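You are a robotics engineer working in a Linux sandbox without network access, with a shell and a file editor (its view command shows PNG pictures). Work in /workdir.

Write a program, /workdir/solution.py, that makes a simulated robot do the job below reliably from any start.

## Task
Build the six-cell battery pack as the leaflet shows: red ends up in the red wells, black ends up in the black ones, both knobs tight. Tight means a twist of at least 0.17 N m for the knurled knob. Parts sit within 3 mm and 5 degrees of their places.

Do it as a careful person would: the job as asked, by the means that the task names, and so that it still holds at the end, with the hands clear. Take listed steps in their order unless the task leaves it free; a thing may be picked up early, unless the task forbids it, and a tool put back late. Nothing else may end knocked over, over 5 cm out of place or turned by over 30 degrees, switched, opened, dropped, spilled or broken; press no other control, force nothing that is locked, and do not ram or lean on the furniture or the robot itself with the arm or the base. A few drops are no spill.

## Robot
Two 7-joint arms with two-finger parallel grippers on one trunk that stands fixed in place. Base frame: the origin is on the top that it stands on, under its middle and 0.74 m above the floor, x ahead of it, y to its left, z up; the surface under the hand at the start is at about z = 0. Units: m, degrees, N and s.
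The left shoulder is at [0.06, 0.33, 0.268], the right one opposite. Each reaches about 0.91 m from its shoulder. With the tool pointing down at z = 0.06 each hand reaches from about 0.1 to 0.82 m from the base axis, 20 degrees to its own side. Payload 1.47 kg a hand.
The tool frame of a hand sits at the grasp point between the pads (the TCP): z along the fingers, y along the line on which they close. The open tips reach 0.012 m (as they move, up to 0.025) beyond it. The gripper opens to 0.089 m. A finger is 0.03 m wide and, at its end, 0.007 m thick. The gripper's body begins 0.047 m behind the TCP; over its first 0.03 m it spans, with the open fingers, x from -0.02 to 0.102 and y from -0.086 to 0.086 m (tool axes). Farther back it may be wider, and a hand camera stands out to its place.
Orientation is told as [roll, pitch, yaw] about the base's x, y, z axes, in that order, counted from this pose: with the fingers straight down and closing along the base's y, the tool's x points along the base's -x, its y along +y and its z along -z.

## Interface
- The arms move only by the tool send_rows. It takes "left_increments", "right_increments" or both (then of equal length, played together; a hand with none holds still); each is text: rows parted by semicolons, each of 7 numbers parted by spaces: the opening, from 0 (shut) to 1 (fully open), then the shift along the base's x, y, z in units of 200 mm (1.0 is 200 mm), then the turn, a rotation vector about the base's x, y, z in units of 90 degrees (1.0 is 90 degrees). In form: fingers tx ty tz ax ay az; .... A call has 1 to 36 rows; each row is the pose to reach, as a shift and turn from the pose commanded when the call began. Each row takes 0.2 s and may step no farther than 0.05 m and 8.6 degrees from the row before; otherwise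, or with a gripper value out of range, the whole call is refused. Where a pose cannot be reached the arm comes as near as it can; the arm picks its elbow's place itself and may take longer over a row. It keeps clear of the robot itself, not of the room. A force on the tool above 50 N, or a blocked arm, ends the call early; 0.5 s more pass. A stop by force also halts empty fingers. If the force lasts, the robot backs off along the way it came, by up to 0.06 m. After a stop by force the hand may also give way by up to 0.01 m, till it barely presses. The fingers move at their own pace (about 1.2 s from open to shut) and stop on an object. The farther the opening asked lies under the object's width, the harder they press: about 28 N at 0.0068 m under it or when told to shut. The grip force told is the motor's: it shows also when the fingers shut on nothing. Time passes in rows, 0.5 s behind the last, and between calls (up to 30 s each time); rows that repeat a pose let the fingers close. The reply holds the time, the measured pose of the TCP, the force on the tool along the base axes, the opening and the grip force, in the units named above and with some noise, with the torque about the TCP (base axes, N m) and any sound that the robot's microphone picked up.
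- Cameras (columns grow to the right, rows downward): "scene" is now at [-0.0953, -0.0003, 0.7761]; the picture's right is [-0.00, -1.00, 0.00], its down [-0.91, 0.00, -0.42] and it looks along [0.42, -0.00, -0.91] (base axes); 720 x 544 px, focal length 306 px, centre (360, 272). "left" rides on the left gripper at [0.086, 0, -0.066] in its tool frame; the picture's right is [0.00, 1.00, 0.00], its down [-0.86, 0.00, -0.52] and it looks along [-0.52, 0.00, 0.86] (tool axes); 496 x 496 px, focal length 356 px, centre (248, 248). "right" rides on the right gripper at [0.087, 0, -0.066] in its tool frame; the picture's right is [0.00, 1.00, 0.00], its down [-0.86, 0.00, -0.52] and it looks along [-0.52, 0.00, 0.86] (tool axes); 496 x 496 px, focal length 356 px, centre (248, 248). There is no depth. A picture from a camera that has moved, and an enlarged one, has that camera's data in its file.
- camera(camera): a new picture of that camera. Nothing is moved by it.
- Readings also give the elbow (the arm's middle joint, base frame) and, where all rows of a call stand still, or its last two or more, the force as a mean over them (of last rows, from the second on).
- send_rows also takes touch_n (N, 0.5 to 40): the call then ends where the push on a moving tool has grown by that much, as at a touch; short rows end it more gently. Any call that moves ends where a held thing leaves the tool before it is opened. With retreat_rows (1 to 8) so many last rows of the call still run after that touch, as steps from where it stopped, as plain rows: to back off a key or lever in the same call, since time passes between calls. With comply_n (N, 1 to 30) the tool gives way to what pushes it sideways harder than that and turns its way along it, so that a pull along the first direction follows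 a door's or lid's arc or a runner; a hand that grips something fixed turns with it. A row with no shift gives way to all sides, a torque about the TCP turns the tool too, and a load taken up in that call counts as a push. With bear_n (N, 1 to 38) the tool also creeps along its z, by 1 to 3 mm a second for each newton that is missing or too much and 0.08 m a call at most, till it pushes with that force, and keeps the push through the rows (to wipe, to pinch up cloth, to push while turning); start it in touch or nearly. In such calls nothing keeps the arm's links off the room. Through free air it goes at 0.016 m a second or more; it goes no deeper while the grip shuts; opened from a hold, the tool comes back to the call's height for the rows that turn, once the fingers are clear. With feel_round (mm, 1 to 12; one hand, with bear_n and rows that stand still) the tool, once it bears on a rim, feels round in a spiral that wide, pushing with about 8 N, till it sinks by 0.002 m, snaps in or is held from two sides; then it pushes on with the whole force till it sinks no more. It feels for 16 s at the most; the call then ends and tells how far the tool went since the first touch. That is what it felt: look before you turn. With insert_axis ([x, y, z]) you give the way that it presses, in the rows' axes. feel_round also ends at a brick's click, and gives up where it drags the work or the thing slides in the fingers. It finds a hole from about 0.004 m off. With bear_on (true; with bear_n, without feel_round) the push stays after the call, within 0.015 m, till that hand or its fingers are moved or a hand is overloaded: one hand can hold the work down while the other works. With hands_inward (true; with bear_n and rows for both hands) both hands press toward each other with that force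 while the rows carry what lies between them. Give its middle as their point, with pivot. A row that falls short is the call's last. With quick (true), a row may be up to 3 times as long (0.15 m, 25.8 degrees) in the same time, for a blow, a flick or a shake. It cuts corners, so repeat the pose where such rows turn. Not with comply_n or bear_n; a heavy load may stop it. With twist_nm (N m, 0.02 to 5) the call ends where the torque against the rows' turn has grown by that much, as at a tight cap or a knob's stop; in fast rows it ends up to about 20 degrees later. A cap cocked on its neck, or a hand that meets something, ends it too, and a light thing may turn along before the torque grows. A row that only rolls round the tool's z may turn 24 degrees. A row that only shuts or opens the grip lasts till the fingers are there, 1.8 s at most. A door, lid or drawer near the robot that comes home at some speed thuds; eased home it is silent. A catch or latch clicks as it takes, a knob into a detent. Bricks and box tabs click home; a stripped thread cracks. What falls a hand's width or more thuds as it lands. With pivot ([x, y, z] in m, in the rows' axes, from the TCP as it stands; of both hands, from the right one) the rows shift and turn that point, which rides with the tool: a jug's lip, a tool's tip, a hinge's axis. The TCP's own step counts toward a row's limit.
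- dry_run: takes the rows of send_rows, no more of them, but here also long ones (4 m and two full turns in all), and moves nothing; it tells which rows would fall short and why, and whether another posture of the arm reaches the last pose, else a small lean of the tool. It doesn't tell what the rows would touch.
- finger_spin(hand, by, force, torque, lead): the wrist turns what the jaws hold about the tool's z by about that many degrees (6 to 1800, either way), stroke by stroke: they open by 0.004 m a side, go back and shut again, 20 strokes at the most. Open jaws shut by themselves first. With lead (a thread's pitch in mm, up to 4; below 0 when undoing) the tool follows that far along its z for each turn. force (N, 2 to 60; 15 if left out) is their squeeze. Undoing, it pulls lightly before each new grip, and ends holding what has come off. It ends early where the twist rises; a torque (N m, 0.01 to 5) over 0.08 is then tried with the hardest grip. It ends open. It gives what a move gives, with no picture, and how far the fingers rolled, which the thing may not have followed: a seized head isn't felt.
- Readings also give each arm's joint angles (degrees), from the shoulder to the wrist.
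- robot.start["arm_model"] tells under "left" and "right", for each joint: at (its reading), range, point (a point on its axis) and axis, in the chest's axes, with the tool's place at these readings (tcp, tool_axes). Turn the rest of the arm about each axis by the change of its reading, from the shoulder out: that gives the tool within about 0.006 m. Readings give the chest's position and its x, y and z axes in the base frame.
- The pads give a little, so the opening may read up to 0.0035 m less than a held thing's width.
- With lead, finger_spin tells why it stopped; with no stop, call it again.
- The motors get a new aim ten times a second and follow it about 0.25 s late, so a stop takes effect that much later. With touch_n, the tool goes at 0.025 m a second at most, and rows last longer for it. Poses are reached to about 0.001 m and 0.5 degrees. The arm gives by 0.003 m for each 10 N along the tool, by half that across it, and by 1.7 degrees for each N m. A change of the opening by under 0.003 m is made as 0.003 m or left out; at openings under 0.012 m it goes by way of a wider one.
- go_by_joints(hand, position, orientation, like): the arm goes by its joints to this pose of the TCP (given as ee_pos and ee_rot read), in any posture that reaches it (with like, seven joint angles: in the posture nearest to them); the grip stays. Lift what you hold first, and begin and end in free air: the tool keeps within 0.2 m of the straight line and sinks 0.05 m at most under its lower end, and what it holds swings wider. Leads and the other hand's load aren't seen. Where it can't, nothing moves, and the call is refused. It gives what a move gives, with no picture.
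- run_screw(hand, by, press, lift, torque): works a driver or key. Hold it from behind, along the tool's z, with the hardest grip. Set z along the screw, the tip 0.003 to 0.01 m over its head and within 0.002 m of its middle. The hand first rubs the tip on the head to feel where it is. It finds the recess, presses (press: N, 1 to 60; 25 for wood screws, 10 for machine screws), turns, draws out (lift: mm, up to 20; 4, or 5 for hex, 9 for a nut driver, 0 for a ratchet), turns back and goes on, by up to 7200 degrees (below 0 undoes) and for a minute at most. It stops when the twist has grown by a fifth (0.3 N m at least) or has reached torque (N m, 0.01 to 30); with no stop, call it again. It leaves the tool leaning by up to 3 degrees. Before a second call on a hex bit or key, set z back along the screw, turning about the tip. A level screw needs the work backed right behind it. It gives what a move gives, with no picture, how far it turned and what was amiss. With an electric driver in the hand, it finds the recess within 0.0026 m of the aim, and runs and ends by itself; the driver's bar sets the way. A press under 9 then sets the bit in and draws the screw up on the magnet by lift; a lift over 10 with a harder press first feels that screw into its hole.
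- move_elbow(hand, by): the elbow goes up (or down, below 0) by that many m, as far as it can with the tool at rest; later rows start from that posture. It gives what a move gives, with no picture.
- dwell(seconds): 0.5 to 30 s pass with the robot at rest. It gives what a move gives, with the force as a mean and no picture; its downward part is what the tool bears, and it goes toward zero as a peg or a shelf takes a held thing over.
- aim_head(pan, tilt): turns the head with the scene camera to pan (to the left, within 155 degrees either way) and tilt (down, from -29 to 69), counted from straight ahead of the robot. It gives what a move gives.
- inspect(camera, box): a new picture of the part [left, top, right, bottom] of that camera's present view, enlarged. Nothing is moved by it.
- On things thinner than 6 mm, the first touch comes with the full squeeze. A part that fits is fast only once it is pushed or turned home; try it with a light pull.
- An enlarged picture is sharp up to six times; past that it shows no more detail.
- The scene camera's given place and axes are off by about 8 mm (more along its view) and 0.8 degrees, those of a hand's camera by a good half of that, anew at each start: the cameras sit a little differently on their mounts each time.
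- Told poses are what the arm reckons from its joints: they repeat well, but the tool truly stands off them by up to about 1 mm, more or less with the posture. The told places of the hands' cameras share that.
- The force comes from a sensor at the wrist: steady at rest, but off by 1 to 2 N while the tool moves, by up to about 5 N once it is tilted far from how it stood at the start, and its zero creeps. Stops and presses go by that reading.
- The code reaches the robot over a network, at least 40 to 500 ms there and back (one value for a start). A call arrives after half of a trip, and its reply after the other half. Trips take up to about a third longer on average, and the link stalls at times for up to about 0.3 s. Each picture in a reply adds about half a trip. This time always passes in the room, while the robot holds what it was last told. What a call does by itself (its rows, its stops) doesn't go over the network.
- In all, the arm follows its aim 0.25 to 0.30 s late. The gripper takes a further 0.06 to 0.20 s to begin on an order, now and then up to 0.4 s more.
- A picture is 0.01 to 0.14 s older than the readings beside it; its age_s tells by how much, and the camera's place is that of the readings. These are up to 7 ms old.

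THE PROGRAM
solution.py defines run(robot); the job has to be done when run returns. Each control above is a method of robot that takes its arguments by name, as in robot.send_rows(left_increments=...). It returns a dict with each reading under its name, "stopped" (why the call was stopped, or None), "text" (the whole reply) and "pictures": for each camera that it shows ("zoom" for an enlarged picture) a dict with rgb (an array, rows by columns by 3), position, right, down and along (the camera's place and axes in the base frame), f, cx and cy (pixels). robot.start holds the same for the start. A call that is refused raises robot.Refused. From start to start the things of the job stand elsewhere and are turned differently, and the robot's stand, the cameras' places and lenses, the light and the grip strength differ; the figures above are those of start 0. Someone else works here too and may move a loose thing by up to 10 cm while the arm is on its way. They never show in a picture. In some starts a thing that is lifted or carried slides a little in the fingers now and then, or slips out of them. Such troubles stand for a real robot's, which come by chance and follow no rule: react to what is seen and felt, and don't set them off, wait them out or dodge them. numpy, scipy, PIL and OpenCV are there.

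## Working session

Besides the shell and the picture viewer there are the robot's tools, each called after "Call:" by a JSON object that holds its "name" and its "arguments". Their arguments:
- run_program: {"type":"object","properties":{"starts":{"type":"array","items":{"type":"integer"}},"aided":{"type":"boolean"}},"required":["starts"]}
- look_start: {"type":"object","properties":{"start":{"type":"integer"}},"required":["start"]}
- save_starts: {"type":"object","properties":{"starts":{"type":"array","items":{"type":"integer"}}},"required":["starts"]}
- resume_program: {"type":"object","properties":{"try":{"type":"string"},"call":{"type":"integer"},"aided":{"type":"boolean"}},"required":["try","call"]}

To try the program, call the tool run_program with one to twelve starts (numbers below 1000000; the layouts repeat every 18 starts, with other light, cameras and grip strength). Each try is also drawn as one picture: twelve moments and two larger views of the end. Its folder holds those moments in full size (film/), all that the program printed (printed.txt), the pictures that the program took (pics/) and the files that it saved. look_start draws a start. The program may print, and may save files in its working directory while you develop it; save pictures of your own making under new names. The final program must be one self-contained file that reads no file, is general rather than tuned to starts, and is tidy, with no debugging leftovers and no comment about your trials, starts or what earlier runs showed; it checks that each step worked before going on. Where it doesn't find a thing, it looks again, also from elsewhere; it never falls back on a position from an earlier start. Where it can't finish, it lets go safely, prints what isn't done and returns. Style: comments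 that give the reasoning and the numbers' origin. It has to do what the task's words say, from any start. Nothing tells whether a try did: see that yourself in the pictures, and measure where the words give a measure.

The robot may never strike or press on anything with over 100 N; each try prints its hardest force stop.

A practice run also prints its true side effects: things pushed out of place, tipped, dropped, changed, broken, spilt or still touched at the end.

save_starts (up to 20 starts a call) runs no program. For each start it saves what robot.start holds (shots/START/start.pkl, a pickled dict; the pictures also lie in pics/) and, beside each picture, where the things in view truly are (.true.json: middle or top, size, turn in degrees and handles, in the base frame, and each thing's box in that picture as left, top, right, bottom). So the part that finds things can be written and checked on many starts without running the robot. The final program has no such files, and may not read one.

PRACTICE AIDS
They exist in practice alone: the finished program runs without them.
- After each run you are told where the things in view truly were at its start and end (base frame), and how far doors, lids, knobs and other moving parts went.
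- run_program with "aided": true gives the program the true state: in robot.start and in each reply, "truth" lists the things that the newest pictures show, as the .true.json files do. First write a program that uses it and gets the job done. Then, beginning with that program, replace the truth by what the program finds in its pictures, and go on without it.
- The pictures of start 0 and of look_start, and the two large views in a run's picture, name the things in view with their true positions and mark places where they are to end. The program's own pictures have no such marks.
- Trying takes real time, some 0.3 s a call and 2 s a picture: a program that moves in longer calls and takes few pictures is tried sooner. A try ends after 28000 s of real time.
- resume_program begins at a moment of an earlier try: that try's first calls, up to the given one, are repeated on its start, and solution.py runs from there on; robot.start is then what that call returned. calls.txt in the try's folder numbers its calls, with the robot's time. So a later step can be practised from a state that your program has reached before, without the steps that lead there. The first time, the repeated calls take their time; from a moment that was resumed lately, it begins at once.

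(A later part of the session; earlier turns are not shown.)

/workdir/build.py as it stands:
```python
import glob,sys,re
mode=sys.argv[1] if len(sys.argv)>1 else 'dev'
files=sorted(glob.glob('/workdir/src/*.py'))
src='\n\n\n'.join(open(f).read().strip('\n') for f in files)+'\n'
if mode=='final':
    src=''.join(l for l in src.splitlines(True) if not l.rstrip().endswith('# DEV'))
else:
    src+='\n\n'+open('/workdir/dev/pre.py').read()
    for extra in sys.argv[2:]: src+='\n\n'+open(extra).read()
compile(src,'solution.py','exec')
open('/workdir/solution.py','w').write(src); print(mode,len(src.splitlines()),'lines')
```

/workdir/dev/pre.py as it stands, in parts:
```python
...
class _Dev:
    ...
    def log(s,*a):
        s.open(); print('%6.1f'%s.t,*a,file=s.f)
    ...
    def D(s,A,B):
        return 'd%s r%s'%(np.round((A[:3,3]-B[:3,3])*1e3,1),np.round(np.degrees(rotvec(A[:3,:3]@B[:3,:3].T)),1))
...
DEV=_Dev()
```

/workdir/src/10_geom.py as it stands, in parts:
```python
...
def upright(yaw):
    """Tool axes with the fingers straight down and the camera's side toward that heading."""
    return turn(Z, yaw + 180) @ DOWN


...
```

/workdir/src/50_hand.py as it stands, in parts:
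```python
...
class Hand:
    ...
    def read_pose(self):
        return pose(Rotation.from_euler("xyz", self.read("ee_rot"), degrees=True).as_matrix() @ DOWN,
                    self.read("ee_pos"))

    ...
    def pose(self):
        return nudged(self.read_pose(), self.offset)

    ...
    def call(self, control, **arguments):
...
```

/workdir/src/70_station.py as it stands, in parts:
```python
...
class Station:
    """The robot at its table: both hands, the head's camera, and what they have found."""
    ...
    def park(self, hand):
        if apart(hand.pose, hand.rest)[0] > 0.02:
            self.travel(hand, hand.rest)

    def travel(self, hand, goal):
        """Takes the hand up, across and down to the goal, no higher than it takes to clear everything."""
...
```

```bash
cd /workdir && grep -v '    \.' runs/009_start17/log.txt | cut -c1-260; tail -14 runs/009_start17/log.txt | cut -c1-250
```

```text
  13.9 kit (323.4 121.9 35.7|y-89.8 t3.0) (323.2 122.0 36.2|y-89.8 t0.1) 0.9821428571428571
  39.4 mount left [-1.4 -0.6 -0.1] [0.2 0.6 0.3] (318.5 120.3 36.9|y-90.0 t0.2) 0.9382716049382716
  68.4 mount right [-1.4 -0.8  3.5] [-0.2 -0.2 -0.1] (320.3 120.8 38.2|y-90.0 t0.5) 0.9723926380368099
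  68.4 head (324.5 122.3 34.2|y-89.8 t0.3) 0.8851590106007067
  68.4 hole 1.01
  68.4 hole 1.72
  68.4 survey co(299.7 -30.2 23.0|y-89.9 t0.0) gr(399.0 -68.0 18.0|y13.9 t0.0) ce(403.4 361.2 46.9|y-2.0 t180.0) ce(299.3 386.2 46.8|y6.1 t0.0) ce(403.6 301.1 46.8|y3.7 t180.0) ce(333.6 265.8 47.1|y1.1 t180.0) ce(416.4 84.4 47.0|y4.8 t0.0) ce(243.2 224.6 46.9|
  82.5 examined cell (299.8 384.7 47.6|y2.5 t0.0) 0.93 was (299.3 386.2 46.8|y6.1 t0.0)
  82.5 DIRECT cell l c4.2 w21 gap6 at[-8.  0. 40.] lean+0/+0 yaw0 -> (305 145 t0) lean+0/+0 yaw-92
  89.6 last look (299.9 384.8 47.7|y2.4 t0.0) 0.82 439/492 was (299.8 384.7 47.6|y2.5 t0.0)
 104.4 held d[ 0.5  0.1 -0.1] r[-0.1  0.3  0. ] 0.93 | loose d[ 0.7  0.1 -0.3] r[-0.1  0.3  0. ] 0.94
 113.9 held d[ 0.1  0.  -0.1] r[-0.1  0.  -0. ] 0.82 | loose d[ 0.3  0.  -0.3] r[-0.1 -0.1 -0. ] 0.81
 113.9 carrier d[0.2 0.1 0.1] r[-0.  0. -0.] 1.00
 113.9 short 0.0
 125.0 peck [0. 0. 0.] left 0.8 push [0.  0.1 0.9] stopped in row 27 (left hand): the force on the tool changed by as much as was asked; the commanded pose now lies on the row's line, as far along as the tool got
 128.7 SEATED red-up cell in well 1 d[ 0.4 -0.   0.7] r[-0.   0.4 -0.1] 0.80
 136.1 examined cell (244.0 224.1 47.8|y1.3 t0.0) 0.90 was (243.2 224.6 46.9|y-2.3 t0.0)
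 136.1 DIRECT cell r c5.4 w21 gap6 at[ 4. -0. 40.] lean+0/+0 yaw74 -> (330 120 t0) lean+0/+0 yaw103
 152.8 last look (243.9 224.6 47.6|y1.5 t0.0) 0.91 410/432 was (244.0 224.1 47.8|y1.3 t0.0)
 168.0 held d[-0.3  0.   0. ] r[-0.   0.1 -0. ] 0.98 | loose d[-0.4  0.   0.1] r[-0.   0.1 -0. ] 0.98
 173.0 held d[ 0.1  0.  -0.1] r[-0.  0. -0.] 0.96 | loose d[ 0.2  0.  -0.3] r[-0.  -0.1 -0. ] 0.96
 180.7 held d[0. 0. 0.] r[-0.  0. -0.] 0.80 | loose d[-0.   0.   0.1] r[-0.   0.1 -0. ] 0.81
 180.7 carrier d[0.1 0.2 0.1] r[ 0.  -0.  -0.1] 0.97
 180.7 short 0.0
 191.8 peck [0. 0. 0.] left 0.8 push [0.1 0.1 0.8] stopped in row 26 (right hand): the force on the tool changed by as much as was asked; the commanded pose now lies on the row's line, as far along as the tool got
 195.5 SEATED red-up cell in well 4 d[0.5 0.1 0. ] r[0.2 1.  0.1] 0.74
 214.1 examined cell (417.0 84.3 48.0|y1.2 t0.0) 0.83 was (416.4 84.4 47.0|y4.8 t0.0)
 214.1 DIRECT cell l c6.2 w21 gap6 at[-4. -0. 40.] lean+0/+0 yaw-45 -> (306 95 t0) lean+0/+0 yaw-76
 226.0 last look (417.2 84.2 48.1|y1.2 t0.0) 0.73 392/469 was (417.0 84.3 48.0|y1.2 t0.0)
 241.4 held d[0.  0.2 0. ] r[-0.5 -0.1 -0. ] 0.81 | loose d[-0.1  0.2  0.2] r[-0.5 -0.  -0. ] 0.81
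 247.1 held d[-0. -0.  0.] r[-0.2  0.   0. ] 0.88 | loose d[-0. -0.  0.] r[-0.2  0.  -0. ] 0.87
 254.8 held d[ 0. -0. -0.] r[-0.   0.1 -0. ] 0.60 | loose d[-0.1  0.   0.1] r[-0.   0.1 -0. ] 0.61
 254.8 carrier d[0.5 0.2 0. ] r[ 0. -0. -0.] 0.96
 254.8 short 15.0
 262.9 peck [0. 0. 0.] left 14.6 push [0.  0.  0.2] None
 266.7 SEATED red-up cell in well 5 d[ 0.2 -0.1  1.6] r[ 0.7  0.6 -0. ] 0.89
 275.9 examined cell (403.7 300.0 47.4|y0.4 t180.0) 0.88 was (403.6 301.1 46.8|y3.7 t180.0)
 275.9 STAGE cell l c4.0 w21 gap6 at[ 0.  0. 40.] lean+0/+0 yaw-90 -> (398 20 t180) lean+0/+0 yaw-60
 311.7 last look (403.6 300.0 47.5|y0.3 t180.0) 0.88 425/469 was (403.7 300.0 47.4|y0.4 t180.0)
 326.5 TROUBLE the left arm was stopped: stopped in row 5 (left hand): the held thing left the tool; the commanded pose is now the measured one
 275.9 STAGE cell l c4.0 w21 gap6 at[ 0.  0. 40.] lean+0/+0 yaw-90 -> (398 20 t180) lean+0/+0 yaw-60
 311.7     .132 l send_rows x23  (403.7 300.5 117.8|y-89.6 t179.8) op 32.8 g 0 F [-0.1  0.4  0. ] M [-7.  0.  0.] q [ -3 -14   8 151   3  42 -87] e0.56 
 311.7     .133 view left
 311.7 last look (403.6 300.0 47.5|y0.3 t180.0) 0.88 425/469 was (403.7 300.0 47.4|y0.4 t180.0)
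 313.5     .134 l send_rows x2  (404.0 299.8 118.4|y-90.5 t179.8) op 32.8 g 0 F [-0.1  0.6  0.1] M [-9. -1.  0.] q [ -2 -14   8 151   2  42 -88] e0.56 
 314.7     .135 l send_rows x2  (403.0 299.6 118.5|y-90.0 t179.8) op 32.8 g 0 F [0.  0.6 0. ] M [-10.   0.   0.] q [ -2 -14   8 152   3  42 -87] e0.57 
 316.0     .136 l send_rows x2  (404.1 300.0 117.4|y-90.0 t179.8) op 32.8 g 0 F [-0.1  0.5  0. ] M [-8. -2.  0.] q [ -3 -14   8 152   2  42 -87] e0.57 
 319.2     .137 l send_rows x12 {'touch_n': 3.5} (403.2 300.0 87.2|y-90.0 t179.7) op 32.8 g 0 F [-0.1  0.5 -0.1] M [-8. -1.  0.] q [ -3  -9   8 153   2  36 -87] e0.57 
 320.5     .138 l send_rows x2  (403.2 300.1 87.3|y-90.5 t179.5) op 32.8 g 0 F [ 0.   0.4 -0.1] M [-7.  0.  0.] q [ -2  -9   7 153   3  36 -88] e0.57 
 321.7     .139 l send_rows x2  (404.1 300.1 87.4|y-90.0 t179.7) op 32.8 g 0 F [-0.1  0.6  0. ] M [-9. -1.  0.] q [ -3  -9   8 153   2  36 -86] e0.57 
 323.0     .140 l send_rows x2  (403.2 300.1 87.5|y-90.0 t179.7) op 32.8 g 0 F [ 0.   0.5 -0.2] M [-9.  1.  0.] q [ -3  -9   8 154   2  36 -86] e0.57 
 324.8     .141 l send_rows x3  (403.2 300.1 87.5|y-90.0 t179.7) op 21.2 g 25 F [ 0.1  0.5 -0.1] M [-11.   1.   0.] q [ -3  -9   8 154   2  36 -86] e0.57 
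 326.5     .142 l send_rows x5  (403.7 300.0 118.1|y-90.5 t179.7) op 0.0 g 13 F [ 0.   0.4 -0.3] M [-6.  0. -1.] q [ -2 -14   7 151   3  43 -88] e0.56 stopped in row 5 (left hand): the held thing left the tool; the commanded pose is now the measured 
 326.5 TROUBLE the left arm was stopped: stopped in row 5 (left hand): the held thing left the tool; the commanded pose is now the measured one
```

```bash
cd /workdir && cat > dev/run_steps.py <<'E'
def run(robot):
    st=Station(robot)
    for h in st.hands: st.park(h)
    h=st.hands[0]
    for goal in (pose(upright(90),(0.40,0.30,0.16)),pose(upright(-30),(0.32,0.12,0.16))):
        st.travel(h,goal); T0=h.read_pose(); c=np.zeros(6)
        def step(d,n=2):
            c[:]+=d
            row='1 %f %f %f %f %f %f'%(*np.array(d[:3])/200,*np.array(d[3:])/90)
            r=h.call('send_rows',left_increments=';'.join([row]*n))
            DEV.log('cmd',c.round(2).tolist(),'got',DEV.D(h.read_pose(),T0),r['left_joint angles'])
        for k in range(2): step([0]*6)
        for s in (1,-1):
            for k in range(6): step([0.25*s,0,0,0,0,0.12*s])
        step([0]*6,10)
        for k in range(5): step([0,0.25,0,0,0,0])
        step([0,0,-10,0,0,0],10);step([0,0,10,0,0,0],10)
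E
python3 build.py dev dev/run_steps.py
```

```text
dev 1779 lines
```

Call:
{"name": "run_program", "arguments": {"starts": [17]}}

```text
start 17: the program ran to its end; ended at 103 s after 51 calls; force stops 0; side effects: none; picture: runs/010_start17/film.png
truly, at the start (base frame, m): round cell middle [0.301, 0.385, 0.047], turned -174.0 degrees; round cell middle [0.245, 0.224, 0.047], turned -19.0 degrees; round cell middle [0.335, 0.265, 0.047], turned 10.0 degrees; round cell middle [0.405, 0.36, 0.047], turned 60.0 degrees; round cell middle [0.405, 0.3, 0.047], turned 110.0 degrees; round cell middle [0.418, 0.084, 0.047], turned 88.0 degrees; cell grid middle [0.4, -0.068, 0.019], turned -166.0 degrees; contact bridge middle [0.24, 0.017, 0.018], turned -20.0 degrees; contact bridge middle [0.277, -0.141, 0.018], turned 129.0 degrees; contact bridge middle [0.433, -0.156, 0.018], turned 117.0 degrees; pack cover middle [0.3, -0.03, 0.025], turned -90.0 degrees; knurled knob middle [0.284, 0.276, 0.019], turned 69.0 degrees; knurled knob middle [0.407, 0.425, 0.019], turned -3.0 degrees; pack leaflet middle [0.588, 0.151, 0.133], turned -91.0 degrees; pack kit board middle [0.35, 0.12, 0.017], turned -90.0 degrees; cell carrier middle [0.32, 0.127, 0.063], turned -90.0 degrees
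truly, at the end (base frame, m): round cell middle [0.301, 0.385, 0.047], turned -174.0 degrees; round cell middle [0.245, 0.224, 0.047], turned -19.0 degrees; round cell middle [0.335, 0.265, 0.047], turned 10.0 degrees; round cell middle [0.405, 0.36, 0.047], turned 60.0 degrees; round cell middle [0.405, 0.3, 0.047], turned 110.0 degrees; cell grid middle [0.4, -0.068, 0.019], turned -166.0 degrees; contact bridge middle [0.24, 0.017, 0.018], turned -20.0 degrees; contact bridge middle [0.277, -0.141, 0.018], turned 129.0 degrees; contact bridge middle [0.433, -0.156, 0.018], turned 117.0 degrees; pack cover middle [0.3, -0.03, 0.025], turned -90.0 degrees; knurled knob middle [0.284, 0.276, 0.019], turned 69.0 degrees; knurled knob middle [0.407, 0.425, 0.019], turned -3.0 degrees; cell carrier middle [0.32, 0.127, 0.063], turned -90.0 degrees; pack kit board middle [0.35, 0.12, 0.017], turned -90.0 degrees; pack leaflet middle [0.588, 0.151, 0.133], turned -91.0 degrees; axle collar middle [0.295, -0.795, 0.022], turned -90.0 degrees
```

```bash
cd /workdir && grep cmd runs/010_start17/log.txt | cut -c12-200
```

```text
[0.0, 0.0, 0.0, 0.0, 0.0, 0.0] got d[0.1 0.  0.1] r[0. 0. 0.] [-21.2, -21.9, 25.6, 148.3, 11.7, 52.3, 85.7]
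[0.0, 0.0, 0.0, 0.0, 0.0, 0.0] got d[0.1 0.  0.1] r[0. 0. 0.] [-21.2, -21.9, 25.6, 148.3, 11.7, 52.3, 85.7]
[0.25, 0.0, 0.0, 0.0, 0.0, 0.12] got d[0.  0.1 0.1] r[0. 0. 0.] [-21.2, -21.9, 25.6, 148.3, 11.7, 52.3, 85.7]
[0.5, 0.0, 0.0, 0.0, 0.0, 0.24] got d[0.  0.1 0.1] r[0. 0. 0.] [-21.2, -21.9, 25.6, 148.3, 11.7, 52.3, 85.7]
[0.75, 0.0, 0.0, 0.0, 0.0, 0.36] got d[1.4 0.3 0. ] r[0. 0. 0.] [-21.3, -21.7, 25.6, 148.1, 11.6, 52.2, 85.8]
[1.0, 0.0, 0.0, 0.0, 0.0, 0.48] got d[1.3 0.3 0. ] r[0.  0.  0.5] [-21.4, -21.7, 25.7, 148.1, 11.7, 52.2, 86.3]
[1.25, 0.0, 0.0, 0.0, 0.0, 0.6] got d[1.3 0.3 0. ] r[0.  0.  0.5] [-21.4, -21.7, 25.7, 148.1, 11.7, 52.2, 86.2]
[1.5, 0.0, 0.0, 0.0, 0.0, 0.72] got d[1.3 0.3 0. ] r[0.  0.  0.5] [-21.4, -21.7, 25.7, 148.1, 11.7, 52.2, 86.2]
[1.25, 0.0, 0.0, 0.0, 0.0, 0.6] got d[1.3 0.3 0. ] r[0.  0.  0.5] [-21.4, -21.7, 25.7, 148.1, 11.7, 52.2, 86.2]
[1.0, 0.0, 0.0, 0.0, 0.0, 0.48] got d[1.3 0.3 0. ] r[0.  0.  0.5] [-21.4, -21.7, 25.7, 148.1, 11.7, 52.2, 86.2]
[0.75, 0.0, 0.0, 0.0, 0.0, 0.36] got d[1.3 0.3 0. ] r[0.  0.  0.5] [-21.4, -21.7, 25.7, 148.1, 11.7, 52.2, 86.2]
[0.5, 0.0, 0.0, 0.0, 0.0, 0.24] got d[1.3 0.3 0. ] r[0. 0. 0.] [-21.3, -21.7, 25.6, 148.1, 11.6, 52.2, 85.8]
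[0.25, 0.0, 0.0, 0.0, 0.0, 0.12] got d[ 0.3 -0.2  0. ] r[0. 0. 0.] [-21.2, -21.9, 25.6, 148.3, 11.7, 52.2, 85.8]
[0.0, 0.0, 0.0, 0.0, 0.0, 0.0] got d[ 0.4 -0.2  0. ] r[0. 0. 0.] [-21.2, -21.9, 25.6, 148.3, 11.7, 52.2, 85.8]
[0.0, 0.0, 0.0, 0.0, 0.0, 0.0] got d[ 0.4 -0.2  0. ] r[0. 0. 0.] [-21.2, -21.9, 25.6, 148.3, 11.7, 52.2, 85.8]
[0.0, 0.25, 0.0, 0.0, 0.0, 0.0] got d[ 0.4 -0.2  0. ] r[0. 0. 0.] [-21.2, -21.9, 25.6, 148.3, 11.7, 52.2, 85.8]
[0.0, 0.5, 0.0, 0.0, 0.0, 0.0] got d[ 0.4 -0.2  0. ] r[0. 0. 0.] [-21.2, -21.9, 25.6, 148.3, 11.7, 52.2, 85.8]
[0.0, 0.75, 0.0, 0.0, 0.0, 0.0] got d[-0.1  0.8 -0.3] r[0. 0. 0.] [-21.3, -22.0, 25.5, 148.4, 11.7, 52.2, 85.6]
[0.0, 1.0, 0.0, 0.0, 0.0, 0.0] got d[ 0.   0.8 -0.3] r[0. 0. 0.] [-21.3, -22.0, 25.5, 148.4, 11.7, 52.2, 85.6]
[0.0, 1.25, 0.0, 0.0, 0.0, 0.0] got d[ 0.   0.8 -0.3] r[0. 0. 0.] [-21.3, -22.0, 25.5, 148.4, 11.7, 52.2, 85.6]
[0.0, 1.25, -10.0, 0.0, 0.0, 0.0] got d[ -0.2   0.9 -10.2] r[0. 0. 0.] [-21.3, -20.8, 25.8, 149.3, 11.6, 50.2, 85.8]
[0.0, 1.25, 0.0, 0.0, 0.0, 0.0] got d[ 0.   1.  -0.2] r[0. 0. 0.] [-21.2, -22.0, 25.4, 148.4, 11.7, 52.2, 85.6]
[0.0, 0.0, 0.0, 0.0, 0.0, 0.0] got d[0.  0.  0.2] r[0. 0. 0.] [15.1, -23.1, 23.3, 149.6, 11.2, 52.4, 0.0]
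[0.0, 0.0, 0.0, 0.0, 0.0, 0.0] got d[0.  0.  0.2] r[0. 0. 0.] [15.1, -23.1, 23.3, 149.6, 11.2, 52.4, 0.0]
[0.25, 0.0, 0.0, 0.0, 0.0, 0.12] got d[0.  0.  0.2] r[0. 0. 0.] [15.1, -23.1, 23.3, 149.6, 11.2, 52.4, 0.0]
[0.5, 0.0, 0.0, 0.0, 0.0, 0.24] got d[1.2 0.4 0.1] r[0. 0. 0.] [15.1, -22.9, 23.3, 149.5, 11.1, 52.3, -0.1]
[0.75, 0.0, 0.0, 0.0, 0.0, 0.36] got d[1.2 0.4 0. ] r[-0.   0.   0.5] [15.0, -22.9, 23.4, 149.5, 11.1, 52.3, 0.4]
[1.0, 0.0, 0.0, 0.0, 0.0, 0.48] got d[1.2 0.4 0. ] r[-0.   0.   0.5] [15.0, -22.9, 23.4, 149.5, 11.1, 52.3, 0.4]
[1.25, 0.0, 0.0, 0.0, 0.0, 0.6] got d[1.2 0.4 0. ] r[-0.   0.   0.5] [15.0, -22.9, 23.4, 149.5, 11.1, 52.3, 0.4]
[1.5, 0.0, 0.0, 0.0, 0.0, 0.72] got d[1.2 0.4 0. ] r[-0.   0.   0.5] [15.0, -22.9, 23.4, 149.5, 11.1, 52.3, 0.4]
[1.25, 0.0, 0.0, 0.0, 0.0, 0.6] got d[1.2 0.4 0. ] r[-0.   0.   0.5] [15.0, -22.9, 23.4, 149.5, 11.1, 52.3, 0.4]
[1.0, 0.0, 0.0, 0.0, 0.0, 0.48] got d[1.2 0.4 0. ] r[-0.   0.   0.5] [15.0, -22.9, 23.4, 149.5, 11.1, 52.3, 0.4]
[0.75, 0.0, 0.0, 0.0, 0.0, 0.36] got d[1.2 0.4 0. ] r[-0.   0.   0.5] [15.0, -22.9, 23.4, 149.5, 11.1, 52.3, 0.4]
[0.5, 0.0, 0.0, 0.0, 0.0, 0.24] got d[1.2 0.4 0. ] r[-0.   0.   0.5] [15.0, -22.9, 23.4, 149.5, 11.1, 52.3, 0.4]
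[0.25, 0.0, 0.0, 0.0, 0.0, 0.12] got d[1.2 0.4 0. ] r[-0.   0.   0.5] [15.0, -22.9, 23.4, 149.5, 11.1, 52.3, 0.4]
[0.0, 0.0, 0.0, 0.0, 0.0, 0.0] got d[ 0.1  0.1 -0.2] r[0. 0. 0.] [15.2, -23.0, 23.3, 149.7, 11.2, 52.4, 0.0]
[0.0, 0.0, 0.0, 0.0, 0.0, 0.0] got d[ 0.1  0.1 -0.2] r[0. 0. 0.] [15.2, -23.0, 23.3, 149.6, 11.2, 52.4, 0.0]
[0.0, 0.25, 0.0, 0.0, 0.0, 0.0] got d[ 0.1  0.1 -0.2] r[0. 0. 0.] [15.2, -23.0, 23.3, 149.6, 11.2, 52.4, 0.0]
[0.0, 0.5, 0.0, 0.0, 0.0, 0.0] got d[ 0.1  0.1 -0.2] r[0. 0. 0.] [15.2, -23.0, 23.3, 149.6, 11.2, 52.4, 0.0]
[0.0, 0.75, 0.0, 0.0, 0.0, 0.0] got d[ 0.1  0.1 -0.2] r[0. 0. 0.] [15.2, -23.0, 23.3, 149.6, 11.2, 52.4, 0.0]
[0.0, 1.0, 0.0, 0.0, 0.0, 0.0] got d[0.  1.1 0. ] r[0. 0. 0.] [15.2, -23.2, 23.2, 149.8, 11.2, 52.4, -0.1]
[0.0, 1.25, 0.0, 0.0, 0.0, 0.0] got d[0.  1.1 0. ] r[0. 0. 0.] [15.2, -23.2, 23.2, 149.8, 11.2, 52.4, -0.1]
[0.0, 1.25, -10.0, 0.0, 0.0, 0.0] got d[  0.    0.6 -10. ] r[0. 0. 0.] [15.1, -22.0, 23.6, 150.7, 11.1, 50.4, 0.1]
[0.0, 1.25, 0.0, 0.0, 0.0, 0.0] got d[0.  0.6 0.2] r[0. 0. 0.] [15.2, -23.2, 23.2, 149.7, 11.2, 52.5, -0.1]
```

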